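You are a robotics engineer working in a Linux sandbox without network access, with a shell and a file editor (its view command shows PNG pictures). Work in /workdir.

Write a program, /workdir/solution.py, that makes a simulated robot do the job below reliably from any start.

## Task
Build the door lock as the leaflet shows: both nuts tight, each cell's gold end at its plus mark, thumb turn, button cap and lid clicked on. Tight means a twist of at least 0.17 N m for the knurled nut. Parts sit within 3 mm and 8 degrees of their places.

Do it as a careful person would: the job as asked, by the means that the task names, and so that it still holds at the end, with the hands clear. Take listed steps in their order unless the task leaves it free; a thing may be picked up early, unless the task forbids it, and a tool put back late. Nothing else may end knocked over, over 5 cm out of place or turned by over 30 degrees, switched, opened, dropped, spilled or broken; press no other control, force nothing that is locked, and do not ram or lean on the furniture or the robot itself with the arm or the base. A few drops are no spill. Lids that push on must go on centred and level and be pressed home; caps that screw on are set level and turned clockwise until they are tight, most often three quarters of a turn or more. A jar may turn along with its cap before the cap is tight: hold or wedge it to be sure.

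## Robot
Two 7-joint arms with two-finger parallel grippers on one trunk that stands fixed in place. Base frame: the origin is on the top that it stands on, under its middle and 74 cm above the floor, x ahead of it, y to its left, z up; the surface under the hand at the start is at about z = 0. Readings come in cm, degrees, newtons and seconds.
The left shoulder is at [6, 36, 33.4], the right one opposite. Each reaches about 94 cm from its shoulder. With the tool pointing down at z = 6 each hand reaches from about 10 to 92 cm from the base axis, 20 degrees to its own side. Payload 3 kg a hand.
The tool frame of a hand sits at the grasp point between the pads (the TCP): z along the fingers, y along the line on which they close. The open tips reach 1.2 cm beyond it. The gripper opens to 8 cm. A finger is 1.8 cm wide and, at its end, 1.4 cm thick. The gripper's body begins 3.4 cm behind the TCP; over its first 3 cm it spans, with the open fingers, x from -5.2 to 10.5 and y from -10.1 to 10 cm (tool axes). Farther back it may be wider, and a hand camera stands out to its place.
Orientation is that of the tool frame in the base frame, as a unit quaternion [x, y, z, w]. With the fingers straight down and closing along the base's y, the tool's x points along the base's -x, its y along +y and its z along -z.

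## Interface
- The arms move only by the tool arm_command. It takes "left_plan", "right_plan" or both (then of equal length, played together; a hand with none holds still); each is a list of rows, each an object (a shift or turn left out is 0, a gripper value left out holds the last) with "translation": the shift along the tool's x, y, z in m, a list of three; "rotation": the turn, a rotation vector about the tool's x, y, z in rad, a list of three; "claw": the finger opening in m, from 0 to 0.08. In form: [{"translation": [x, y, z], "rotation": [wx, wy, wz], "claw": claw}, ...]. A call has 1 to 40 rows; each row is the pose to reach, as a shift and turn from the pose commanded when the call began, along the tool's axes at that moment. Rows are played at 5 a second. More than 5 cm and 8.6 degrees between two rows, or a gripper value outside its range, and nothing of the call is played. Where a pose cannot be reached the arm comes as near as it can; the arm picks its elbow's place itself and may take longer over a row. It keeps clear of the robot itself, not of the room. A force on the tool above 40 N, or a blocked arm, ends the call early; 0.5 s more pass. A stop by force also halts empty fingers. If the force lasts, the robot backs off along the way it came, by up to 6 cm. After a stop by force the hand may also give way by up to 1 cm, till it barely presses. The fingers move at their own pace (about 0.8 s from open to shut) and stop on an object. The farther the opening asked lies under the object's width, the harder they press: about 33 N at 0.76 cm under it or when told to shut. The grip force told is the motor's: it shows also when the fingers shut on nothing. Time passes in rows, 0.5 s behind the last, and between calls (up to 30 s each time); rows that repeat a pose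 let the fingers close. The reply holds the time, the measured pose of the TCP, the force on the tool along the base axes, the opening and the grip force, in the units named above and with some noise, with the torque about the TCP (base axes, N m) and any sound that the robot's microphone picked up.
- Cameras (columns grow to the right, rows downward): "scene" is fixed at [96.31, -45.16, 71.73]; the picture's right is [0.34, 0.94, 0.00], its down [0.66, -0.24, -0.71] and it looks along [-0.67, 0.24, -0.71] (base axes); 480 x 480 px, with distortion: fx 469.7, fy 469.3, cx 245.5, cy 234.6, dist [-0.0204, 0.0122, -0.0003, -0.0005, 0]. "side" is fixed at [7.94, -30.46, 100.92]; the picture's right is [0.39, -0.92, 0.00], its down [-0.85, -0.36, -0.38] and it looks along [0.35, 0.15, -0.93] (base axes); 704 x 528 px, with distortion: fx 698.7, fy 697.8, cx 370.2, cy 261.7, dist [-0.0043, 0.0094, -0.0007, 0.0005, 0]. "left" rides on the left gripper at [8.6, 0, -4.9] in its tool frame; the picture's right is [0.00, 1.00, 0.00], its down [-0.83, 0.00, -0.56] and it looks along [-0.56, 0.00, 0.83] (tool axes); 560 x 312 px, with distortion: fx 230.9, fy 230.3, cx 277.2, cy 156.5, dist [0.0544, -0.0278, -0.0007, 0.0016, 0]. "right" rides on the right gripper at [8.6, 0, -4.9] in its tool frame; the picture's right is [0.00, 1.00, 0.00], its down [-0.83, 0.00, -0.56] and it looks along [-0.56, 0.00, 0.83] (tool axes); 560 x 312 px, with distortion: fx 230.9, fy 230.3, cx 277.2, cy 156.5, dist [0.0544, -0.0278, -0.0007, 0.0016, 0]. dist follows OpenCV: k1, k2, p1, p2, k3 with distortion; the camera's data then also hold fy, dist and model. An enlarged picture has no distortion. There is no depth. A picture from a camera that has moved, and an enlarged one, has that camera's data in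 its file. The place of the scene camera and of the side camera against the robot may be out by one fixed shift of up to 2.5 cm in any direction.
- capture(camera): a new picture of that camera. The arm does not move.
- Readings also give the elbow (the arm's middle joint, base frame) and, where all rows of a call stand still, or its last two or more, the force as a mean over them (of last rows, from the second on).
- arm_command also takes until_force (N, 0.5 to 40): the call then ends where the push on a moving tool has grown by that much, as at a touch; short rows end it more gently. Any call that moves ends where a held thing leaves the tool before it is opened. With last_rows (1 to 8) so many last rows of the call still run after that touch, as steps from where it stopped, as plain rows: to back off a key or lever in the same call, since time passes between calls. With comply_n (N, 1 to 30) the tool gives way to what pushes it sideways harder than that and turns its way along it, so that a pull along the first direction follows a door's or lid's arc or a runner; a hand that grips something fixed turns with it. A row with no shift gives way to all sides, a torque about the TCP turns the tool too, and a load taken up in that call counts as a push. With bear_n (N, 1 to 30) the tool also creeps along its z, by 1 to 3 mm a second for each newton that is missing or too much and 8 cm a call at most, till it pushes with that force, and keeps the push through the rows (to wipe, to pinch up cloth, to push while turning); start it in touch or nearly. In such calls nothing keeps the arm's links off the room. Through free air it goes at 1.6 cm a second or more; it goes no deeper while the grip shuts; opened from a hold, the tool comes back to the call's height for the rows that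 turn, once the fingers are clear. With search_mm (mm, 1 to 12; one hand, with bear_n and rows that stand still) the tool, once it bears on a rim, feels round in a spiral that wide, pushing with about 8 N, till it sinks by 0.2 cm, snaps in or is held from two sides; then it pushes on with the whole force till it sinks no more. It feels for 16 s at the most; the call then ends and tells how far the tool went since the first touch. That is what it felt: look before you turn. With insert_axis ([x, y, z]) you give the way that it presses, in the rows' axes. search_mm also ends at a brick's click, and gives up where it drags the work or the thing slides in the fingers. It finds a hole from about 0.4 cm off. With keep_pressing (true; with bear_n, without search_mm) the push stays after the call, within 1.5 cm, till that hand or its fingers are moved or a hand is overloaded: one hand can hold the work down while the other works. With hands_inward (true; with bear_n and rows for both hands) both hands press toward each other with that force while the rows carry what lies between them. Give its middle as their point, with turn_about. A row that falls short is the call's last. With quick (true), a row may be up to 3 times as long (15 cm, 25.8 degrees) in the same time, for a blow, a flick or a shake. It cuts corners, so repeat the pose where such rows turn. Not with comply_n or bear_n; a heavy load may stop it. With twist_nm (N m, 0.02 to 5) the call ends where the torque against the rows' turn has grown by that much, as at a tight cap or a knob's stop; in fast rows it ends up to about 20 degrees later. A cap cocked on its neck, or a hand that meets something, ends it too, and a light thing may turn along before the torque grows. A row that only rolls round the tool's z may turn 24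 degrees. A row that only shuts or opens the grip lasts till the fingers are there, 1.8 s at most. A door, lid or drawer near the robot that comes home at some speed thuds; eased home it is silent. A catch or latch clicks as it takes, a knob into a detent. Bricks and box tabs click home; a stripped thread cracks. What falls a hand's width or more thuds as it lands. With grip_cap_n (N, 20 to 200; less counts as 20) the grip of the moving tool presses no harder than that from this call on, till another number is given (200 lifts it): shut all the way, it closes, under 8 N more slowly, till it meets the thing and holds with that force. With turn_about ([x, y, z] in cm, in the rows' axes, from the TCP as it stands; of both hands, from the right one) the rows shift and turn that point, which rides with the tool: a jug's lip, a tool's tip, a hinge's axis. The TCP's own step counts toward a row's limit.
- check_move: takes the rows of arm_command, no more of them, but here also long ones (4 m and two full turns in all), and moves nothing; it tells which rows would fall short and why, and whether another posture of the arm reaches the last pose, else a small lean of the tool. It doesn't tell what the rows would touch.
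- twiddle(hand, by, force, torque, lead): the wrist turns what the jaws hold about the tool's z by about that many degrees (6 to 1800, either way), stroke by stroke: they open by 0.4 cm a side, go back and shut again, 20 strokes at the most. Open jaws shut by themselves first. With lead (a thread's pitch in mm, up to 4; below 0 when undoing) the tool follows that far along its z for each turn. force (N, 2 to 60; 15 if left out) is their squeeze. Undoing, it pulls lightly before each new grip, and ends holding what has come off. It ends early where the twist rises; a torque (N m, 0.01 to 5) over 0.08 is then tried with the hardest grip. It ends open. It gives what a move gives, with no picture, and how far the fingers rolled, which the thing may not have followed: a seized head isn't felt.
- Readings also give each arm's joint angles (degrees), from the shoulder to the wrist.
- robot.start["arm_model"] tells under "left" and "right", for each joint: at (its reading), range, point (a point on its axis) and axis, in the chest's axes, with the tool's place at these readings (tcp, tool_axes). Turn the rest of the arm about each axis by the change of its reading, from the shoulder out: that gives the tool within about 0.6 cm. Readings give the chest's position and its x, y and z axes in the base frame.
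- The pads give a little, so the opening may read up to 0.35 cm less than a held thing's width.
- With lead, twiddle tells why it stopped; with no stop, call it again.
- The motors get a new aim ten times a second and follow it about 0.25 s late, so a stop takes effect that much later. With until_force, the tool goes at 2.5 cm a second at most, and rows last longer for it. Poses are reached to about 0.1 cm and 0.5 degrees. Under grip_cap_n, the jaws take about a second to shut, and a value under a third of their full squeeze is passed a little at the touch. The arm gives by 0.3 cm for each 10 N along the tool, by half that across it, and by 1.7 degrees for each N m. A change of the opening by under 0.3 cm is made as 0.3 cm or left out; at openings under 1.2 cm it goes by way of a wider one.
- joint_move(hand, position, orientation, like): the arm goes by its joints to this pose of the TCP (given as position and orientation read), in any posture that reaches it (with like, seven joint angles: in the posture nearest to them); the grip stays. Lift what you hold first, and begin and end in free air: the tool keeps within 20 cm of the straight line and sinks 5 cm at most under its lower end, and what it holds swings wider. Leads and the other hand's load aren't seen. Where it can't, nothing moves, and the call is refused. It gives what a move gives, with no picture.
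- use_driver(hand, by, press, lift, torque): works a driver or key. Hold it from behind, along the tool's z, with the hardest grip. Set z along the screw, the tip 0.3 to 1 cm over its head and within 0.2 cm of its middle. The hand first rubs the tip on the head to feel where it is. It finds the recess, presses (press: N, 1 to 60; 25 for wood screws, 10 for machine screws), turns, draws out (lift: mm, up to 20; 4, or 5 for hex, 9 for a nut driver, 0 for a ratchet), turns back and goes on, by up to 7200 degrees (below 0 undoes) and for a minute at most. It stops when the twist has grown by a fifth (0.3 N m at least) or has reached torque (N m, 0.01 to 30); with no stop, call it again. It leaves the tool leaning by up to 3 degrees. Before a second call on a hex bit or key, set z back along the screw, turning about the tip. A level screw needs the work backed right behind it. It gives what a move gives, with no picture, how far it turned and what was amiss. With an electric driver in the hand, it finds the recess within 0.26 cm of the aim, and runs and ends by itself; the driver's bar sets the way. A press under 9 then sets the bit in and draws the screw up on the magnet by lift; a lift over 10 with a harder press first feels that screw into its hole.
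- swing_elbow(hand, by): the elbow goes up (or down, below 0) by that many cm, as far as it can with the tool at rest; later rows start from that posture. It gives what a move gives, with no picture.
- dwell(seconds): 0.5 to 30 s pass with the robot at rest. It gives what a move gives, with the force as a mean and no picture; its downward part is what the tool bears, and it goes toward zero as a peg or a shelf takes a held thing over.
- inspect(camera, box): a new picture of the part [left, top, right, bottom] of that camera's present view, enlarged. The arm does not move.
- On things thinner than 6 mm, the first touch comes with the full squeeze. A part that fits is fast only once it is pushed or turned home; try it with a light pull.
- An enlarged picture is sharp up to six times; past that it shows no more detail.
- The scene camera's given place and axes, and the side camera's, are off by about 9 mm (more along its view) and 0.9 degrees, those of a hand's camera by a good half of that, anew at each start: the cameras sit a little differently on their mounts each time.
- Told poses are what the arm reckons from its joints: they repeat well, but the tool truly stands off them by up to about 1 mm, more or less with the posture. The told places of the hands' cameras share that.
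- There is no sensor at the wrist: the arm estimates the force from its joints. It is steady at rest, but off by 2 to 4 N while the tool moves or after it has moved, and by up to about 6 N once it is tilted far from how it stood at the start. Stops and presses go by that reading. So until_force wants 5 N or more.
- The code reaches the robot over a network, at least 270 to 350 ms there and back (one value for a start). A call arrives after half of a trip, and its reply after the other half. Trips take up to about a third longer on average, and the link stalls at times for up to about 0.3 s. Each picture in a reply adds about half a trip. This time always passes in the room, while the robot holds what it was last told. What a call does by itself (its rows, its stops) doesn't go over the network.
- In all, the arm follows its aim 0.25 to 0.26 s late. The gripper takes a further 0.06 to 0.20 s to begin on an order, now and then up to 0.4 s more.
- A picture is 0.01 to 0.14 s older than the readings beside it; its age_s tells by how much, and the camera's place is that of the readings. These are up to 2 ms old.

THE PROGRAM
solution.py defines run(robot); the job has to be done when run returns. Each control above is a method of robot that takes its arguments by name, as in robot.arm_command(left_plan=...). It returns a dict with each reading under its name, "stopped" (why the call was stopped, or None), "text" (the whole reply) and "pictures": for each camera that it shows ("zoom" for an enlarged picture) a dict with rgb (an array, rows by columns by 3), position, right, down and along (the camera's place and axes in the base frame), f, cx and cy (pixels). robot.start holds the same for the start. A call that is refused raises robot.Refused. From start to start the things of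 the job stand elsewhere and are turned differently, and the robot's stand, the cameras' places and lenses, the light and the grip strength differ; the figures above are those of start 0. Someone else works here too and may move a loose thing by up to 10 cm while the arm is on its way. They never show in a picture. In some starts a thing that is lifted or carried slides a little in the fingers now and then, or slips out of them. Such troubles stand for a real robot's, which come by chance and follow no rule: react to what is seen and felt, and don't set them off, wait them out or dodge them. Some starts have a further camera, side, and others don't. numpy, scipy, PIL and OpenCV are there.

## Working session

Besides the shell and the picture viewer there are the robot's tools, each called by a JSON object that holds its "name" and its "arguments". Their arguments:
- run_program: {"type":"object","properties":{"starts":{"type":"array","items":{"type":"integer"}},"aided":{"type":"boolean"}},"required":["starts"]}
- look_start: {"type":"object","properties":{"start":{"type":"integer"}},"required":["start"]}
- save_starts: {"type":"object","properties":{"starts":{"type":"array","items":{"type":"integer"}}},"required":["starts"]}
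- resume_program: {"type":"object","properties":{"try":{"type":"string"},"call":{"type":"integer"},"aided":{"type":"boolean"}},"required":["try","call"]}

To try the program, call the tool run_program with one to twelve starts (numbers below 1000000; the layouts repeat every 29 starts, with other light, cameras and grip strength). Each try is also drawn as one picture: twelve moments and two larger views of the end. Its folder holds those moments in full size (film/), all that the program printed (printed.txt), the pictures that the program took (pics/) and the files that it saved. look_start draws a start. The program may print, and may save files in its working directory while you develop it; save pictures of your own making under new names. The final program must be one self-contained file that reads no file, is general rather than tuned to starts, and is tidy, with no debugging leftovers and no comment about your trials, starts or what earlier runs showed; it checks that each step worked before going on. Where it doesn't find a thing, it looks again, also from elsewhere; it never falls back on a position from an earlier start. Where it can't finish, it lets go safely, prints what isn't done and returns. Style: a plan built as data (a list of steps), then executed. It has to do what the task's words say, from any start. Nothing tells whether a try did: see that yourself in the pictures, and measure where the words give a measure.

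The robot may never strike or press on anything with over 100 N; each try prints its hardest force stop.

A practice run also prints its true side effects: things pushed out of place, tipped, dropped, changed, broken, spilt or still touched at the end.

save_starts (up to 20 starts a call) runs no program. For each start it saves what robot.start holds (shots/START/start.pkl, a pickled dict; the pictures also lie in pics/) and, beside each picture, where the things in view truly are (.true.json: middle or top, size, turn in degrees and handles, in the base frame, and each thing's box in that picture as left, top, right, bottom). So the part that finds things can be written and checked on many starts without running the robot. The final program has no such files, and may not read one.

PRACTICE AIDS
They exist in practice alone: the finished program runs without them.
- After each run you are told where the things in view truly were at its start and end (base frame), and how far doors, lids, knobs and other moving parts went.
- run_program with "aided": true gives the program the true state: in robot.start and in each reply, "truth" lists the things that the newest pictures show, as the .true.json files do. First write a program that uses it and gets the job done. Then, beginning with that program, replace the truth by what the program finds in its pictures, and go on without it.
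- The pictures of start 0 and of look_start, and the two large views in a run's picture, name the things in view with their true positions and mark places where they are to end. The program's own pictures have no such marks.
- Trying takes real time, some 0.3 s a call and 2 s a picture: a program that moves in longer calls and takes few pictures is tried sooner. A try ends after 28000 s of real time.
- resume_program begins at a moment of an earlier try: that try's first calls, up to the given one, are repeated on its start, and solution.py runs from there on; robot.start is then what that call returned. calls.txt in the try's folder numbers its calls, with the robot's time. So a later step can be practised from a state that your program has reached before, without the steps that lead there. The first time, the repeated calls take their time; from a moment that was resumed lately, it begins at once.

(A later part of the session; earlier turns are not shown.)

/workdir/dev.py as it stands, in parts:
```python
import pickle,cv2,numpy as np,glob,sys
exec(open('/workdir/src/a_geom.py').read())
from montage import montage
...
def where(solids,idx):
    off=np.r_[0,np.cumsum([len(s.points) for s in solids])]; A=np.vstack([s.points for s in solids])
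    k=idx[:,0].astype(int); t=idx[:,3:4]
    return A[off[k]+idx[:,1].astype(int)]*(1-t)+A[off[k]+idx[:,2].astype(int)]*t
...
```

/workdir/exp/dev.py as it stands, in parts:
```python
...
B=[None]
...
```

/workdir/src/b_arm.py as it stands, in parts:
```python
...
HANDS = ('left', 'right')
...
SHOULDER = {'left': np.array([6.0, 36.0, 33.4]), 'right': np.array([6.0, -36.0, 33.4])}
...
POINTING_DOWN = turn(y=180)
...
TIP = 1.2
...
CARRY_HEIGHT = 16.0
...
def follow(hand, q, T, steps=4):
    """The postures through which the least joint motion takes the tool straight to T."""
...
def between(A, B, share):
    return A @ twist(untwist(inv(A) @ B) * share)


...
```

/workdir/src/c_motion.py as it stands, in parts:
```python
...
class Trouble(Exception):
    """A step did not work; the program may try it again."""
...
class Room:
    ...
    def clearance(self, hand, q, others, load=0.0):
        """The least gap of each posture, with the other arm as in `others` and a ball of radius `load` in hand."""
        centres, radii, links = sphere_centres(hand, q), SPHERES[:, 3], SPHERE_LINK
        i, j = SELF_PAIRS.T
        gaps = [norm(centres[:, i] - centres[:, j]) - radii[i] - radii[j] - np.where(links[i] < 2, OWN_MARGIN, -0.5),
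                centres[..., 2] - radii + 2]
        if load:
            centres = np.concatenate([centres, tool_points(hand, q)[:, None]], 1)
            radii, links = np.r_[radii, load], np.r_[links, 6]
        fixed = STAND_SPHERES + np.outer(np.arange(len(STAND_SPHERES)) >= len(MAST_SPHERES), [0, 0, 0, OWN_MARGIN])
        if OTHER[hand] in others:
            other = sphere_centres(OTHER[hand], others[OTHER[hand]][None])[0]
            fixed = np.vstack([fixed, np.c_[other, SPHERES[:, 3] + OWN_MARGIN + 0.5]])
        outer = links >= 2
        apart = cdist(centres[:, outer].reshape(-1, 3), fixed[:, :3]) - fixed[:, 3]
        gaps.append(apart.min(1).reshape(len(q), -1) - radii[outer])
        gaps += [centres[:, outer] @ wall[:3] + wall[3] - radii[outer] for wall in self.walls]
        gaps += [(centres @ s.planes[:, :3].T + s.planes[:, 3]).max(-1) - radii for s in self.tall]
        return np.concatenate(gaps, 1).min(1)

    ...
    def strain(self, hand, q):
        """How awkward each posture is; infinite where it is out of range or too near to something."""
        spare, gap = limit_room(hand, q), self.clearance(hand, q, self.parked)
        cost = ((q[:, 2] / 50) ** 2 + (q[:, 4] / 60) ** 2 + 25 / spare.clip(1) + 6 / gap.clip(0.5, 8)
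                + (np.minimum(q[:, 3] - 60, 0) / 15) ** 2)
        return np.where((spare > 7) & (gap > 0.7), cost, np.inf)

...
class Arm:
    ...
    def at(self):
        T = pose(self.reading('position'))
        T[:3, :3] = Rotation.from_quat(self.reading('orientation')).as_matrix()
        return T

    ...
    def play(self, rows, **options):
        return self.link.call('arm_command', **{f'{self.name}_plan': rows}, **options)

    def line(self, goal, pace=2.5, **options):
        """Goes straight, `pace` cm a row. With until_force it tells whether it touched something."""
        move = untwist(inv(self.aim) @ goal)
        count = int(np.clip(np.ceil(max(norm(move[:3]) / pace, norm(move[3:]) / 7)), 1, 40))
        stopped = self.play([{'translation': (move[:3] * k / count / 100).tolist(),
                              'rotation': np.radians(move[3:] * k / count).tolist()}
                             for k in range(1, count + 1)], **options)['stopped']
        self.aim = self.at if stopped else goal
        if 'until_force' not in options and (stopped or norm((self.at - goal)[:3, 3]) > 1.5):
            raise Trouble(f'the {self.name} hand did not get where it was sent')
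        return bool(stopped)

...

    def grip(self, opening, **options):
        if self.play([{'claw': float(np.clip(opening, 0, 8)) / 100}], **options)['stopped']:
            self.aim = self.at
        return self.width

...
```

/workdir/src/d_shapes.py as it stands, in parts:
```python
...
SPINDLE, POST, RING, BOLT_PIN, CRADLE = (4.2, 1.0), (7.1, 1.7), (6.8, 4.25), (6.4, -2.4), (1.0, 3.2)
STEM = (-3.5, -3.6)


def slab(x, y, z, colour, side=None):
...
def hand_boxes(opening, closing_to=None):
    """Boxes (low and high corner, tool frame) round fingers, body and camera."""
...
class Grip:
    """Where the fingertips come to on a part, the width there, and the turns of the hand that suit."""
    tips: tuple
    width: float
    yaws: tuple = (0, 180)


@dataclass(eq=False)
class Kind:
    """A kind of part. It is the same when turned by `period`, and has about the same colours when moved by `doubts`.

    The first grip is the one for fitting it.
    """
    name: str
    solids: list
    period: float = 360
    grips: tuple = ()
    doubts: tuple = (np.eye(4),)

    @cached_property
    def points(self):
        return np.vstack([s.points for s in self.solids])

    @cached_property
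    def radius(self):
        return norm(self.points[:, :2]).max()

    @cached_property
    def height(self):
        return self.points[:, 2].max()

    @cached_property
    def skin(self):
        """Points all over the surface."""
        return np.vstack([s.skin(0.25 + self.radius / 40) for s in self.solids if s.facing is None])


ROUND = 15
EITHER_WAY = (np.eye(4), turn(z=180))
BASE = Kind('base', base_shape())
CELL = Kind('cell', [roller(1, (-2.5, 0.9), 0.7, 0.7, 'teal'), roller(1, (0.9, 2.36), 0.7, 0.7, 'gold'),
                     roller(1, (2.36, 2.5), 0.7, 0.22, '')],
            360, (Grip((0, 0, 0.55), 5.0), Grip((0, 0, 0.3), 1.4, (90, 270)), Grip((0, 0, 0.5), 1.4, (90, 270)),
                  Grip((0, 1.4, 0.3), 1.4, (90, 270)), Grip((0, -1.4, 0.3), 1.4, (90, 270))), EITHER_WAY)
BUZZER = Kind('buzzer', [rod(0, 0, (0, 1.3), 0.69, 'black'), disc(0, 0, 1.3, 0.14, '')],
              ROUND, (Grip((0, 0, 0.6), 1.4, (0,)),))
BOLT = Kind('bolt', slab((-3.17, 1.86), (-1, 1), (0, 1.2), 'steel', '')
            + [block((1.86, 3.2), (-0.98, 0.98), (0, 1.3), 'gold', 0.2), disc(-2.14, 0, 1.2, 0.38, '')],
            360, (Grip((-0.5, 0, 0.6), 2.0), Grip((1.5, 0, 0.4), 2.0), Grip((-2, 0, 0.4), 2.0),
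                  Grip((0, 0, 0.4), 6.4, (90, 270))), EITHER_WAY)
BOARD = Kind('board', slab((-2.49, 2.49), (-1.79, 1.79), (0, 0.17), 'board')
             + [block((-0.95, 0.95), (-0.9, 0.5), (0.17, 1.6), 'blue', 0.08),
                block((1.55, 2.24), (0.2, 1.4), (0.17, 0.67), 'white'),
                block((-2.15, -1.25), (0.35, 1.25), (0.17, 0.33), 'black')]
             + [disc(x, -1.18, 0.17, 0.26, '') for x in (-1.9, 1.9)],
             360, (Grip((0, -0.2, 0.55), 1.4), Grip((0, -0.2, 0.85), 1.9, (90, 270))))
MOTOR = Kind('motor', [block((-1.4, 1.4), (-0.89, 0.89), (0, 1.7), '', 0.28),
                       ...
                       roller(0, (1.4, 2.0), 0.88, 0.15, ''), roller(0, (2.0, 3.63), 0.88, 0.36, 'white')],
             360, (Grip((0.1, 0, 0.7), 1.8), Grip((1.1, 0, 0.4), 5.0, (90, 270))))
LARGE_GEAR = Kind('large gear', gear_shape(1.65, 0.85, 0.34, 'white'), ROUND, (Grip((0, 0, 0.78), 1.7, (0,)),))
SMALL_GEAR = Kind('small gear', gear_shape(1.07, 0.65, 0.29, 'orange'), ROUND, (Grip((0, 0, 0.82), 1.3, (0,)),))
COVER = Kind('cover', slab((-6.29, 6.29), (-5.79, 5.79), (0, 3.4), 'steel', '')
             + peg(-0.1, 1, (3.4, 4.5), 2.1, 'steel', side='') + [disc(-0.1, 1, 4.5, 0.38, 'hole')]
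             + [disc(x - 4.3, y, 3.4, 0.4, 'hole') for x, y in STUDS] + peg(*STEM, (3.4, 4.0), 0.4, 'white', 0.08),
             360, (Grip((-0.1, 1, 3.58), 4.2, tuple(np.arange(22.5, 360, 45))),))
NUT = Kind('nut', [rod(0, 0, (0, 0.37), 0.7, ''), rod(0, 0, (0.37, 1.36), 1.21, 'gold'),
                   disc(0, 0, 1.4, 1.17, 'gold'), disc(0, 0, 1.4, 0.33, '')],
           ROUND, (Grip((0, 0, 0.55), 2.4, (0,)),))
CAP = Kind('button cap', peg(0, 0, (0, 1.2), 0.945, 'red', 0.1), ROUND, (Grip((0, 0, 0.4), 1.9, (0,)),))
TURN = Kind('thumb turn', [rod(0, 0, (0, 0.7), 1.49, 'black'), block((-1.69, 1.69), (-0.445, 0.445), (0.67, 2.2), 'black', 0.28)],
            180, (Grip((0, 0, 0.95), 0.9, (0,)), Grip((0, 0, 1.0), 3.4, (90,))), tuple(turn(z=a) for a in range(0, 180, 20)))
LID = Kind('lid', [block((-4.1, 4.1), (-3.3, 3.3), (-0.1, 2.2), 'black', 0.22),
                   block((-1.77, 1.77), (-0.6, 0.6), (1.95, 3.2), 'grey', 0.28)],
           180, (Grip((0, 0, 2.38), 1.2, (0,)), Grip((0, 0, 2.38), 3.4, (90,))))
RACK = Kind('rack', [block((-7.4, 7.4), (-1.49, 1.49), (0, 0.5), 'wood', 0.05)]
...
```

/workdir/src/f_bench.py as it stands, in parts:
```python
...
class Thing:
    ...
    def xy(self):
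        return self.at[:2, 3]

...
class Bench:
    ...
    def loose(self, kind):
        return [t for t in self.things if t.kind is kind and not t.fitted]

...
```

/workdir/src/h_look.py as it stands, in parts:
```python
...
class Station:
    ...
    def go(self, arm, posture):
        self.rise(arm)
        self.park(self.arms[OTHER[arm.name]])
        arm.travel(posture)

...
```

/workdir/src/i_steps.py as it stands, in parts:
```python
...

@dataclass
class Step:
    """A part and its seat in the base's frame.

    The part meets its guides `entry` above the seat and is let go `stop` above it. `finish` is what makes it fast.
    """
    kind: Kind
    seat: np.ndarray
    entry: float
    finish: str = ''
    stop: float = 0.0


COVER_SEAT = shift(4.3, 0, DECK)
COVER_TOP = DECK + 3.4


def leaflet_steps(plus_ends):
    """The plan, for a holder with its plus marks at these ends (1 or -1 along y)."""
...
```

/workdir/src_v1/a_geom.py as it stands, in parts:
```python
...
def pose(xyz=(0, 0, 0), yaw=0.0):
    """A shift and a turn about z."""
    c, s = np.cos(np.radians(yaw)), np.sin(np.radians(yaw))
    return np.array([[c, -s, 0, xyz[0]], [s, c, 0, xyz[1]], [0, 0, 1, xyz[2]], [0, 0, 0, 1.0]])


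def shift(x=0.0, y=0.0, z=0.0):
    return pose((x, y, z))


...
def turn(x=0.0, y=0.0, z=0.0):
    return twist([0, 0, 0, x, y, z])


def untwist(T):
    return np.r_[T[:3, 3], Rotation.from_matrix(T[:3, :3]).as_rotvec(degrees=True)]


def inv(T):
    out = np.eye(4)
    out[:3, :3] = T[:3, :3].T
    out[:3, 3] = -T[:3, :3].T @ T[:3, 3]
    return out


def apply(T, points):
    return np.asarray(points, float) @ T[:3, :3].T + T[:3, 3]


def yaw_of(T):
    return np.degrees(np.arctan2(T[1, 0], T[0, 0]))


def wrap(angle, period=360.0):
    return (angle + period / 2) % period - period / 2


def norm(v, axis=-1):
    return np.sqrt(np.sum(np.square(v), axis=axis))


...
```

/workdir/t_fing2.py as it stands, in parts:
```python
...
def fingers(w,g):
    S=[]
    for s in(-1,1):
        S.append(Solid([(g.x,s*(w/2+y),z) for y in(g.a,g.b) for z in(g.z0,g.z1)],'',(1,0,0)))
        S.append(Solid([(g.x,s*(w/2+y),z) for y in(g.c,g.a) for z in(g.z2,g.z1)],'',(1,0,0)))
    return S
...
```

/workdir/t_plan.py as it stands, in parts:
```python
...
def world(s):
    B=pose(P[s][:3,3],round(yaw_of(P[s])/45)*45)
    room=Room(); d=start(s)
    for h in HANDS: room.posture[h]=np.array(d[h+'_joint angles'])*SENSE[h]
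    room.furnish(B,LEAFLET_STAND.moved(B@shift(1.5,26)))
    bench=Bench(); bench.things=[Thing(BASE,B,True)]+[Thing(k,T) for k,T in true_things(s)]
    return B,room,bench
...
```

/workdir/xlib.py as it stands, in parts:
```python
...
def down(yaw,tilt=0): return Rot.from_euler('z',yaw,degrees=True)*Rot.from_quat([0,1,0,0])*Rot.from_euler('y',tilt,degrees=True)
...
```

```bash
cd /workdir && cp -r src src_v2 && python - <<'E'
def sub(f,a,b,n=1):
    s=open(f).read(); assert s.count(a)>=1,(f,a); open(f,'w').write(s.replace(a,b) if n==0 else s.replace(a,b,n))
def span(f,a,b,new):
    s=open(f).read(); i=s.index(a); j=s.index(b,i) if b else len(s); open(f,'w').write(s[:i]+new+s[j:])
import builtins; builtins.sub=sub; builtins.span=span
open('ed.py','w').write('''def sub(f,a,b,n=1):
    f='/workdir/'+f; s=open(f).read(); assert s.count(a)>=1,(f,a); open(f,'w').write(s.replace(a,b) if n==0 else s.replace(a,b,n))
def span(f,a,b,new):
    f='/workdir/'+f; s=open(f).read(); i=s.index(a); j=s.index(b,i) if b else len(s); open(f,'w').write(s[:i]+new+s[j:])
''')
# --- geometry helpers
sub('src/a_geom.py','''def wrap(angle''','''def tilt_of(T):
    return np.degrees(np.arccos(np.clip(T[2, 2], -1, 1)))


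def most_upright(T):
    """The pose turned about its own y till its z points as far up as it can."""
    return T @ turn(y=np.degrees(np.arctan2(T[2, 0], T[2, 2])))


def wrap(angle''')
# --- arm moves
span('src/c_motion.py','    def line(self, goal','    def grip(self','''    def path(self, poses, **options):
        """Goes through poses, one a row. With until_force or twist_nm it tells whether it was stopped."""
        moves = [untwist(inv(self.aim) @ T) for T in poses]
        stopped = self.play([{'translation': (move[:3] / 100).tolist(), 'rotation': np.radians(move[3:]).tolist()}
                             for move in moves], **options)['stopped']
        astray = norm(untwist(inv(poses[-1]) @ self.at) / [1, 1, 1, 5, 5, 5]) > 0.7
        self.aim = self.at if stopped or astray else poses[-1]
        if stopped and not options or astray and not stopped:
            raise Trouble(f'the {self.name} hand did not get where it was sent')
        return bool(stopped)

    def line(self, goal, pace=2.5, **options):
        """Goes straight, `pace` cm a row."""
        move = untwist(inv(self.aim) @ goal)
        count = int(np.clip(np.ceil(max(norm(move[:3]) / pace, norm(move[3:]) / 7)), 1, 40))
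        return self.path([between(self.aim, goal, k / count) for k in range(1, count + 1)], **options)

    def feel_in(self, force):
        """Bears straight down and feels round till what the hand holds sinks."""
        self.play([{}] * 3, bear_n=force, search_mm=3, insert_axis=(-self.aim[2, :3]).tolist())
        self.aim = self.at

    def roll(self, angle):
        """Turns the hand quickly about its own axis."""
        count = int(abs(angle) / 23) + 1
        self.path([self.aim @ turn(z=angle * k / count) for k in range(1, count + 1)])

''')
sub('src/c_motion.py','centres[..., 2] - radii + 2]','centres[..., 2] - radii + np.where(links < 6, -4.5, 2)]')
# --- grips
span('src/d_shapes.py','@dataclass\nclass Grip','@dataclass(eq=False)\nclass Kind','''@dataclass
class Grip:
    """Where the pads meet a part, how far the tips go past that, the width there, and the turns of the hand that suit.

    Not every grip leaves room for fitting the part.
    """
    centre: tuple
    depth: float
    width: float
    yaws: tuple = (0, 180)
    fits: bool = False


''')
sub('src/d_shapes.py','''has about the same colours when moved by `doubts`.

    The first grip is the one for fitting it.
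    """''','''has about the same colours when moved by `doubts`."""''')
sub('src/d_shapes.py','''ROUND = 15
''','''ROUND = 15
ALONG, ACROSS = (0, 180), (90, 270)
''')
sub('src/d_shapes.py','''            360, (Grip((0, 0, 0.55), 5.0), Grip((0, 0, 0.3), 1.4, (90, 270)), Grip((0, 0, 0.5), 1.4, (90, 270)),
                  Grip((0, 1.4, 0.3), 1.4, (90, 270)), Grip((0, -1.4, 0.3), 1.4, (90, 270))), EITHER_WAY)''',
'''            360, (Grip((0, 0, 0.85), 0.3, 5.0, fits=True), Grip((0, 0, 0.75), 0.25, 1.4, ACROSS),
                  *(Grip((0, y, 0.7), 0.48, 1.4, ACROSS) for y in (0, 1.4, -1.4))), EITHER_WAY)''')
sub('src/d_shapes.py','ROUND, (Grip((0, 0, 0.6), 1.4, (0,)),))','ROUND, (Grip((0, 0, 0.95), 0.35, 1.4, fits=True), Grip((0, 0, 0.75), 0.5, 1.4)))')
sub('src/d_shapes.py','''            360, (Grip((-0.5, 0, 0.6), 2.0), Grip((1.5, 0, 0.4), 2.0), Grip((-2, 0, 0.4), 2.0),
                  Grip((0, 0, 0.4), 6.4, (90, 270))), EITHER_WAY)''','''            360, (Grip((-0.5, 0, 0.9), 0.3, 2.0, fits=True), Grip((0, 0, 0.75), 0.35, 6.4, ACROSS, True),
                  *(Grip((x, 0, 0.8), 0.4, 2.0) for x in (1.5, -2))), EITHER_WAY)''')
sub('src/d_shapes.py','360, (Grip((0, -0.2, 0.55), 1.4), Grip((0, -0.2, 0.85), 1.9, (90, 270))))',
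 '''360, (Grip((0, -0.2, 1.1), 0.55, 1.4, fits=True), Grip((0, -0.2, 1.25), 0.4, 1.9, ACROSS),
                   Grip((0, 0, 0.1), 0.5, 3.6), Grip((0, 0, 0.1), 0.5, 5.0, ACROSS)))''')
sub('src/d_shapes.py','360, (Grip((0.1, 0, 0.7), 1.8), Grip((1.1, 0, 0.4), 5.0, (90, 270))))','360, (Grip((0.1, 0, 1.05), 0.35, 1.8, fits=True), Grip((1.1, 0, 0.88), 0.48, 5.0, ACROSS)))')
sub('src/d_shapes.py',"'white'), ROUND, (Grip((0, 0, 0.78), 1.7, (0,)),))","'white'),\n                  ROUND, (Grip((0, 0, 1.25), 0.47, 1.7, fits=True), Grip((0, 0, 0.35), 0.5, 3.6)))")
sub('src/d_shapes.py',"'orange'), ROUND, (Grip((0, 0, 0.82), 1.3, (0,)),))","'orange'),\n                  ROUND, (Grip((0, 0, 1.25), 0.43, 1.3, fits=True), Grip((0, 0, 0.35), 0.5, 2.4)))")
sub('src/d_shapes.py','(Grip((-0.1, 1, 3.58), 4.2, tuple(np.arange(22.5, 360, 45))),))','(Grip((-0.1, 1, 4.1), 0.52, 4.2, tuple(np.arange(22.5, 360, 45)), True),))')
sub('src/d_shapes.py','ROUND, (Grip((0, 0, 0.55), 2.4, (0,)),))','ROUND, (Grip((0, 0, 0.95), 0.4, 2.4, fits=True),))')
sub('src/d_shapes.py','ROUND, (Grip((0, 0, 0.4), 1.9, (0,)),))','ROUND, (Grip((0, 0, 0.8), 0.4, 1.9, fits=True),))')
sub('src/d_shapes.py','180, (Grip((0, 0, 0.95), 0.9, (0,)), Grip((0, 0, 1.0), 3.4, (90,))), tuple(','180, (Grip((0, 0, 1.55), 0.6, 0.9, fits=True), Grip((0, 0, 1.45), 0.45, 3.4, ACROSS), Grip((0, 0, 0.4), 0.5, 3.0)),\n            tuple(')
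sub('src/d_shapes.py','180, (Grip((0, 0, 2.38), 1.2, (0,)), Grip((0, 0, 2.38), 3.4, (90,))))','180, (Grip((0, 0, 2.8), 0.42, 1.2, fits=True), Grip((0, 0, 2.8), 0.42, 3.4, ACROSS), Grip((0, 0, 1.2), 0.5, 6.6)))')
sub('src/d_shapes.py','    yaws: tuple = (0, 180)\n    fits','    yaws: tuple = ALONG\n    fits')
sub('src/d_shapes.py','ALONG, ACROSS = (0, 180), (90, 270)\n','')
sub('src/d_shapes.py','STEM = (-3.5, -3.6)\n','STEM = (-3.5, -3.6)\nALONG, ACROSS = (0, 180), (90, 270)\n')
E
cat > src/g_carry.py <<'E'


# ---------------------------------------------------------------- choosing hand, grip and posture

@dataclass
class Reach:
    """How a hand comes down to a part that stands, or is to stand, at `part`, and how far it can roll there."""
    cost: float
    part: np.ndarray
    above: np.ndarray = None
    opening: float = 0.0
    roll: float = 0.0


@dataclass
class Carry:
    """One way to take a thing up and set it down. `hold` is the tool's pose in the thing's frame."""
    cost: float
    hand: str
    thing: Thing
    hold: np.ndarray
    width: float
    take: Reach
    put: Reach = None


def raised(T, height=CARRY_HEIGHT):
    """The tool drawn back to this height, along its own axis unless that is too flat."""
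    back = -T[:3, 2]
    way = np.r_[back[:2] / max(back[2], norm(back[:2])), 1]
    return shift(*way * (height - T[2, 3])) @ T


def lowest(tool, boxes):
    return tool[2, 3] + np.minimum(boxes[:, 0] * tool[2, :3], boxes[:, 1] * tool[2, :3]).sum(1).min()


def hand_gap(tool, boxes, points):
    """The least gap between the hand's boxes and the points or the table."""
    local = apply(inv(tool), points)
    local = local[(np.abs(local) < 13).all(1)]
    out = np.maximum(boxes[:, None, 0] - local, local - boxes[:, None, 1])
    return min((norm(out.clip(0)) + out.max(-1).clip(None, 0)).min(initial=9), 3 * lowest(tool, boxes))


def holding(at, grip, yaw, lean=0.0, aside=0.0):
    """The tool's pose in the frame of a part that lies at `at`, or None if the table is in the way of the fingers."""
    frame = most_upright(at @ pose(grip.centre, yaw))
    tool = frame @ POINTING_DOWN @ turn(y=lean) @ shift(aside, 0, grip.depth - TIP)
    back = max(0, 0.22 - lowest(tool, hand_boxes(grip.width + 1.8)[3:])) / max(-tool[2, 2], 0.1)
    return inv(at) @ tool @ shift(z=-back) if back < grip.depth - 0.2 and abs(frame[2, 1]) < 0.5 else None


def is_upright(at):
    return tilt_of(at) < 3


class Planner:
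    def __init__(self, room, bench):
        self.room, self.bench = room, bench
        self.failed = []

    def shun(self, carry):
        """Makes later plans differ from one that did not work."""
        self.failed += [(carry.hand, reach.part @ carry.hold) for reach in (carry.take, carry.put)]

    def descent(self, hand, tool):
        """The cost of the best way straight down to a tool pose, and the postures at its start and end."""
        best = np.inf, None, None
        if len(self.room.choices(hand, tool)[0]):
            choices, costs = self.room.choices(hand, raised(tool))
            for q, cost in zip(choices[:18:3], costs[:18:3]):
                if cost < best[0] - 1:
                    way = follow(hand, q, tool, 3)
                    best = min(best, (self.room.strain(hand, way).max(), q, way[-1]), key=lambda option: option[0])
        return best

    def free_roll(self, hand, q, tool, boxes, points):
        """How far the hand can roll on from a posture, in steps of ROUND."""
        angles = np.arange(0, 151, ROUND)
        strains = self.room.strain(hand, q + np.outer(angles, np.eye(7)[6]))
        free = [strain < np.inf and hand_gap(tool @ turn(z=a), boxes, points) > 0.1 for a, strain in zip(angles, strains)]
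        return ROUND * ((free + [False]).index(False) - 1)

    def reach(self, hand, thing, at, hold, width, spares, sink=0.0):
        """The best Reach to a thing at a pose, among the turns in which the thing looks the same.

        A thing that is to `sink` on a thread needs room for the hand to roll, down to that depth.
        """
        points = self.bench.skin(at[:3, 3], 12, [thing])
        best = Reach(np.inf, at)
        for yaw in np.arange(0, 360, thing.kind.period if is_upright(at) else 360):
            part = at @ pose(yaw=yaw)
            gaps = [hand_gap(part @ hold, hand_boxes(width + spare, width), points) for spare in spares]
            spare, gap = next(((s, g) for s, g in zip(spares, gaps) if g > 0.4), (spares[-1], gaps[-1]))
            crowding = 0.6 / gap + (spare < spares[0]) if gap > 0.03 else np.inf
            crowding += 4 * sum(h == hand and norm(untwist(inv(T) @ part @ hold) * [8, 8, 8, 1, 1, 1]) < 25 for h, T in self.failed)
            if crowding + 2 < best.cost:
                (cost, above, down), roll = self.descent(hand, part @ hold), 0
                if sink and cost + crowding < best.cost:
                    roll = self.free_roll(hand, down, shift(z=-sink) @ part @ hold, hand_boxes(width + spare), points)
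                    cost += 500 / roll - 3 if roll > 40 else np.inf
                if cost + crowding < best.cost:
                    best = Reach(cost + crowding, part, above, width + spare, roll)
        return best

    def takes(self, thing, at, grips, slants):
        """Every way to take a thing up from a pose, as Carry with no place to go."""
        found, period = [], thing.kind.period
        for grip, (lean, aside) in itertools.product(grips, slants):
            yaws = ([yaw for yaw in grip.yaws if yaw < period] if is_upright(at) else
                    sorted({(yaw + more) % 360 for yaw in grip.yaws for more in range(0, 360, max(period, 45))}))
            for hand, yaw in itertools.product(HANDS, yaws):
                hold = holding(at, grip, yaw, lean, aside)
                take = hold is not None and self.reach(hand, thing, at, hold, grip.width, (1.8, 1.2, 0.7))
                if take and take.cost < np.inf:
                    extra = abs(lean) / 8 + 2 * abs(aside) + 2 * (grip is not thing.kind.grips[0])
                    found.append(Carry(take.cost + extra, hand, thing, hold, grip.width, take))
        return sorted(found, key=lambda carry: carry.cost)

    def deliver(self, takes, goal, sink=0.0):
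        """The best of these ways to take a thing that also sets it down at the goal."""
        best = None
        for take in takes:
            if best is None or take.cost + 2 < best.cost:
                put = self.reach(take.hand, take.thing, goal, take.hold, take.width, (0.9, 0.5), sink)
                if take.cost + put.cost < (np.inf if best is None else best.cost):
                    best = replace(take, cost=take.cost + put.cost, put=put)
        return best

    def fitting(self, step, thing, seat):
        """The hands, grips and slants with which a thing can be brought to its seat; the hand leans only where it must."""
        for leans in [(0,)] if step.finish else [(0,), (15, -15)]:
            ways = [(hand, grip, (lean, 0)) for hand in HANDS for grip in thing.kind.grips for lean in leans if grip.fits
                    and any(self.reach(hand, thing, seat, holding(seat, grip, yaw, lean), grip.width, (0.5,), step.sink).cost < np.inf
                            for yaw in grip.yaws if yaw < thing.kind.period)]
            if ways:
                return ways
        return []

    def direct(self, step, thing, at, seat, ways):
        """A Carry from a pose straight to the seat."""
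        takes = [take for hand, grip, slant in ways for take in self.takes(thing, at, [grip], [slant], [hand])]
        return self.deliver(sorted(takes, key=lambda carry: carry.cost), seat, step.sink)

    def free_spots(self, thing):
        """Clear places on the table near the base, the best for both hands first."""
        base = self.bench.first(BASE).at
        spots = apply(base, list(itertools.product(range(-42, 43, 3), range(-15, 19, 3), [0])))
        others = self.bench.skin(base[:3, 3], 70, [thing])
        clear = cdist(spots[:, :2], others[::3, :2]).min(1) - thing.kind.radius
        awkward = sum(np.abs(norm((spots - s)[:, :2]) - 50) for s in SHOULDER.values()) / 6 - np.minimum(clear, 6)
        chosen = []
        for k in np.argsort(awkward):
            if clear[k] > 2 and all(norm(spots[k] - spot) > 7 for spot in chosen):
                chosen.append(spots[k])
        return chosen

    def relay(self, step, thing, seat, ways):
        """A Carry to a free place from which the thing can be taken to its seat."""
        for lean, aside in ((0, 0), (15, 0), (0, 0.45), (15, 0.45), (25, 0.45), (35, 0.45), (45, 0.45)):
            slants = sorted(set(itertools.product((lean, -lean), (aside, -aside))))
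            takes, best = self.takes(thing, thing.at, thing.kind.grips, slants)[:6], None
            for count, spot in enumerate(self.free_spots(thing)[:12] if takes else []):
                for yaw in np.arange(0, thing.kind.period, 45):
                    there = pose(spot, yaw + yaw_of(seat))
                    first = self.deliver(takes, there)
                    if first and (best is None or first.cost + 6 < best.cost):
                        second = self.direct(step, thing, there, seat, ways)
                        if second and (best is None or first.cost + second.take.cost < best.cost):
                            best = replace(first, cost=first.cost + second.take.cost)
                if best and best.cost < 16 + 3 * count:
                    break
            if best:
                return best
        return None

    def aside(self, carry):
        """The same Carry, to a free place on the table."""
        spots = self.free_spots(carry.thing)
        ways = (self.deliver([replace(carry, cost=0)], pose(spot, yaw))
                for spot in spots for yaw in np.arange(0, carry.thing.kind.period, 90))
        return next(filter(None, ways), None)
E
python - <<'E'
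from ed import *
sub('src/g_carry.py','def takes(self, thing, at, grips, slants):','def takes(self, thing, at, grips, slants, hands=HANDS):')
sub('src/g_carry.py','for hand, yaw in itertools.product(HANDS, yaws):','for hand, yaw in itertools.product(hands, yaws):')
sub('src/i_steps.py','''    stop: float = 0.0
''','''    stop: float = 0.0

    @property
    def sink(self):
        """How far the part goes down on a thread."""
        return self.stop if self.finish == 'screw' else 0.0
''')
E
cat > t_plan2.py <<'E'
from t_plan import *
for s in map(int,sys.argv[1:]):
    t=time.time(); B,room,bench=world(s); pl=Planner(room,bench)
    print(s,B[:2,3].round(),yaw_of(B).round(),end=': ')
    for st in leaflet_steps((1,-1,1,-1)):
        L=bench.loose(st.kind); seat=B@st.seat@shift(z=st.stop)
        if not L: print(st.kind.name,'?',end=', '); continue
        ways=pl.fitting(st,L[0],seat)
        if not ways: print(f'[NO SEAT {st.kind.name}]',end=' ')
        cs=[c for c in (pl.direct(st,t,t.at,seat,ways) for t in L) if c]
        if cs:
            c=min(cs,key=lambda c:c.cost); print(f'{c.hand[0]}{c.cost:.0f}'+(f'~{c.put.roll}' if st.sink else '')+('L' if ways[0][2][0] else ''),end=' '); th=c.thing
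        else:
            th=L[0]; t1=time.time(); c=pl.relay(st,th,seat,ways)
            print(f'<{c.hand[0]}{c.cost:.0f}'+(f'/{np.degrees(np.arccos(-c.hold[2,2])):.0f}' if c.hold[2,2]>-.999 else '')+'>'+('L' if ways[0][2][0] else '') if c else f'[{st.kind.name.upper()} {th.xy.round()} {yaw_of(th.at):.0f}]',end=' ')
        th.at=B@st.seat; th.fitted=True
    print(round(time.time()-t),flush=True)
E
(timeout 560 python t_plan2.py $(seq 0 14) > o1.txt 2>&1 &  timeout 560 python t_plan2.py $(seq 15 28) > o2.txt 2>&1; wait); cat o1.txt o2.txt
```

```text
0 [ 31. -16.] -45.0: l14 l17 l18 l18 l9 l17 l8 <r25/25> l9 r11 r11 r14~90 r6~150 <r8> l4 l9 16
1 [ 31. -24.] -90.0: l13 l14 l18 <l11> l11 <l11/15> l7 l20 l10 l9 <r5> <r10/15> <r11> <r8> <r7> l4 13
2 [ 31. -24.] -90.0: l13 l13 l13 l15 [BUZZER [ 19. -31.] 175] <r12/15> l9 l10 l9 <r6> <r6> <r19/25> <r14> <r18> <r20/25> r13 25
3 [ 31. -16.] -45.0: l14 l16 <r16> <r14/15> r10 <l12> [BOARD [ 12. -23.] 77] <l13> r11 l7 r11 l7~90 r7~150 l6 l8 l5 18
4 [ 31. -17.] -45.0: l16 r26 <l11> <r13> <l13> <l17/15> l9 <r13/15> r13 l8 r11 l7~90 l6~150 l8 l7 l4 23
5 [ 35. -20.] -45.0: l15 l18 r23 <r17> l10 l14 l8 <l17> r8 l8 r6 r15~90 r6~150 l6 l7 l4 15
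6 [ 31. -17.] -45.0: l14 l16 l20 r25 <l13> <l18> <l16> l15 l7 r9 r11 l7~90 l5~150 l8 l4 l6 20
7 [ 31. -17.] -45.0: l15 l15 l20 r26 l9 l13 <r9> r11 <l11/15> l10 r11 l7~90 r6~150 l8 <l12> l4 19
8 [40. 26.] -135.0: l14 l17 l18 <l12> r9 r13 l13 <r15/15> l9 l29 r8 r7~90 l6~150 r8 r5 r5 17
9 [ 26. -19.] -90.0: l14 l17 l17 <l10> <l11/15> [NO SEAT bolt] [BOLT [ 28. -41.] -133] l6 <r16> l15 l9 <r6> <r19/35> <r14> [BUTTON CAP [ 20. -35.] 76] <r12> l4 29
10 [ 26. -19.] -90.0: l14 l14 l16 <l9> buzzer ?, [NO SEAT bolt] [BOLT [ 25. -40.] -78] <l13> l9 <r6> l8 <r6> l8~90 <r10/15> <r14> <r8> l4 13
11 [ 25. -19.] -90.0: l14 l16 l20 <l13> l10 [NO SEAT bolt] [BOLT [ 10. -21.] -33] l6 <r11> <r7> l10 <r6> <r24/45> <r10> l7 <r15/15> l4 17
12 [ 31. -16.] -45.0: l14 r26 <r16/15> <l12> <r12/15> l15 <r10> <l18/15> r13 r12 r11 r15~90 l13~150 l7 l5 l5 18
13 [ 31. -16.] -45.0: l14 l14 <l17/15> <l15/25> l9 l13 <l24/15> <r15> r12 l8 r11 r15~90 r6~150 l10 l5 l4 17
14 [ 31. -16.] -45.0: l13 l14 l18 l19 r10 <l11> <l19/15> <l17> l6 <l13/15> r11 r15~90 r7~150 l6 <r13/15> l4 16
15 [ 31. -16.] -45.0: r24 r26 <r15> <l13> l9 <l14> l5 l11 r17 [SMALL GEAR [ 12. -25.] 108] r12 r14~90 r6~150 l11 <l12> l5 18
16 [40. 26.] -135.0: l17 r19 <l13> <l10> r9 r13 l13 l10 l8 l10 l10 r7~90 r5~150 r7 <l13> r4 16
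17 [ 31. -17.] -45.0: l13 l14 r24 <r21> <l12/15> r24 l8 <r14> l7 l10 r10 r15~90 r6~150 <l21/15> l5 l5 22
18 [40. 25.] -135.0: l14 r13 r14 <l14> <r11> <r21> l12 l8 l9 r7 r5 r7~90 r5~150 r6 r5 r5 21
19 [ 31. -16.] -45.0: l25 r27 <l13> <l10> l11 <r10> <r9> [MOTOR [9. 3.] 26] l7 l8 r11 r15~90 r6~150 l7 l25 l4 16
20 [ 31. -16.] -45.0: r22 r26 <r15> <l14> l9 l14 <l22/45> <r12/15> l6 <l8> r9 l7~90 r7~150 l6 l5 l5 22
21 [ 31. -16.] -45.0: l16 l17 r23 <r11> l9 r26 <r8> l16 l8 r9 r8 r15~90 r13~150 l6 l5 l9 15
22 [ 26. -19.] -90.0: l14 l15 l17 l16 <r8> [NO SEAT bolt] [BOLT [  5. -24.] -167] l6 l16 [LARGE GEAR [ 16. -25.] 17] l9 <r7> l9~90 <r18/15> l7 <r8> l6 19
23 [ 31. -16.] -45.0: l14 l15 l17 [CELL [10.  0.] 129] l10 <l19/15> <l22/15> r13 l7 l9 r10 r16~90 r13~150 l7 l6 l4 18
24 [ 31. -16.] -45.0: l14 l14 <l18> <r13> l12 <l30> <r15> l8 l8 r10 r11 l7~90 <r16/15> l6 l5 l6 16
25 [ 31. -16.] -45.0: l16 l16 l15 <l11> r11 <l15> <r8> l10 r11 <l11/15> r11 r14~90 <l10/15> l8 l5 l4 16
26 [ 31. -16.] -45.0: l14 l24 <l11> <r12/15> l12 r22 l12 <r15> l6 r9 r11 l7~90 r6~150 <r7> l10 l4 16
27 [ 31. -16.] -45.0: l14 l15 <r16/15> <l13> l9 r22 <r15> <l13> r13 l11 r10 r15~90 <l13/15> l6 l5 l4 15
28 [ 30. -24.] -90.0: l13 l13 l14 <l12> <r16/35> <l11/15> l6 l8 l7 l9 <r5> <r10/15> <r20/15> <l11/15> <r8> l4 19
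```

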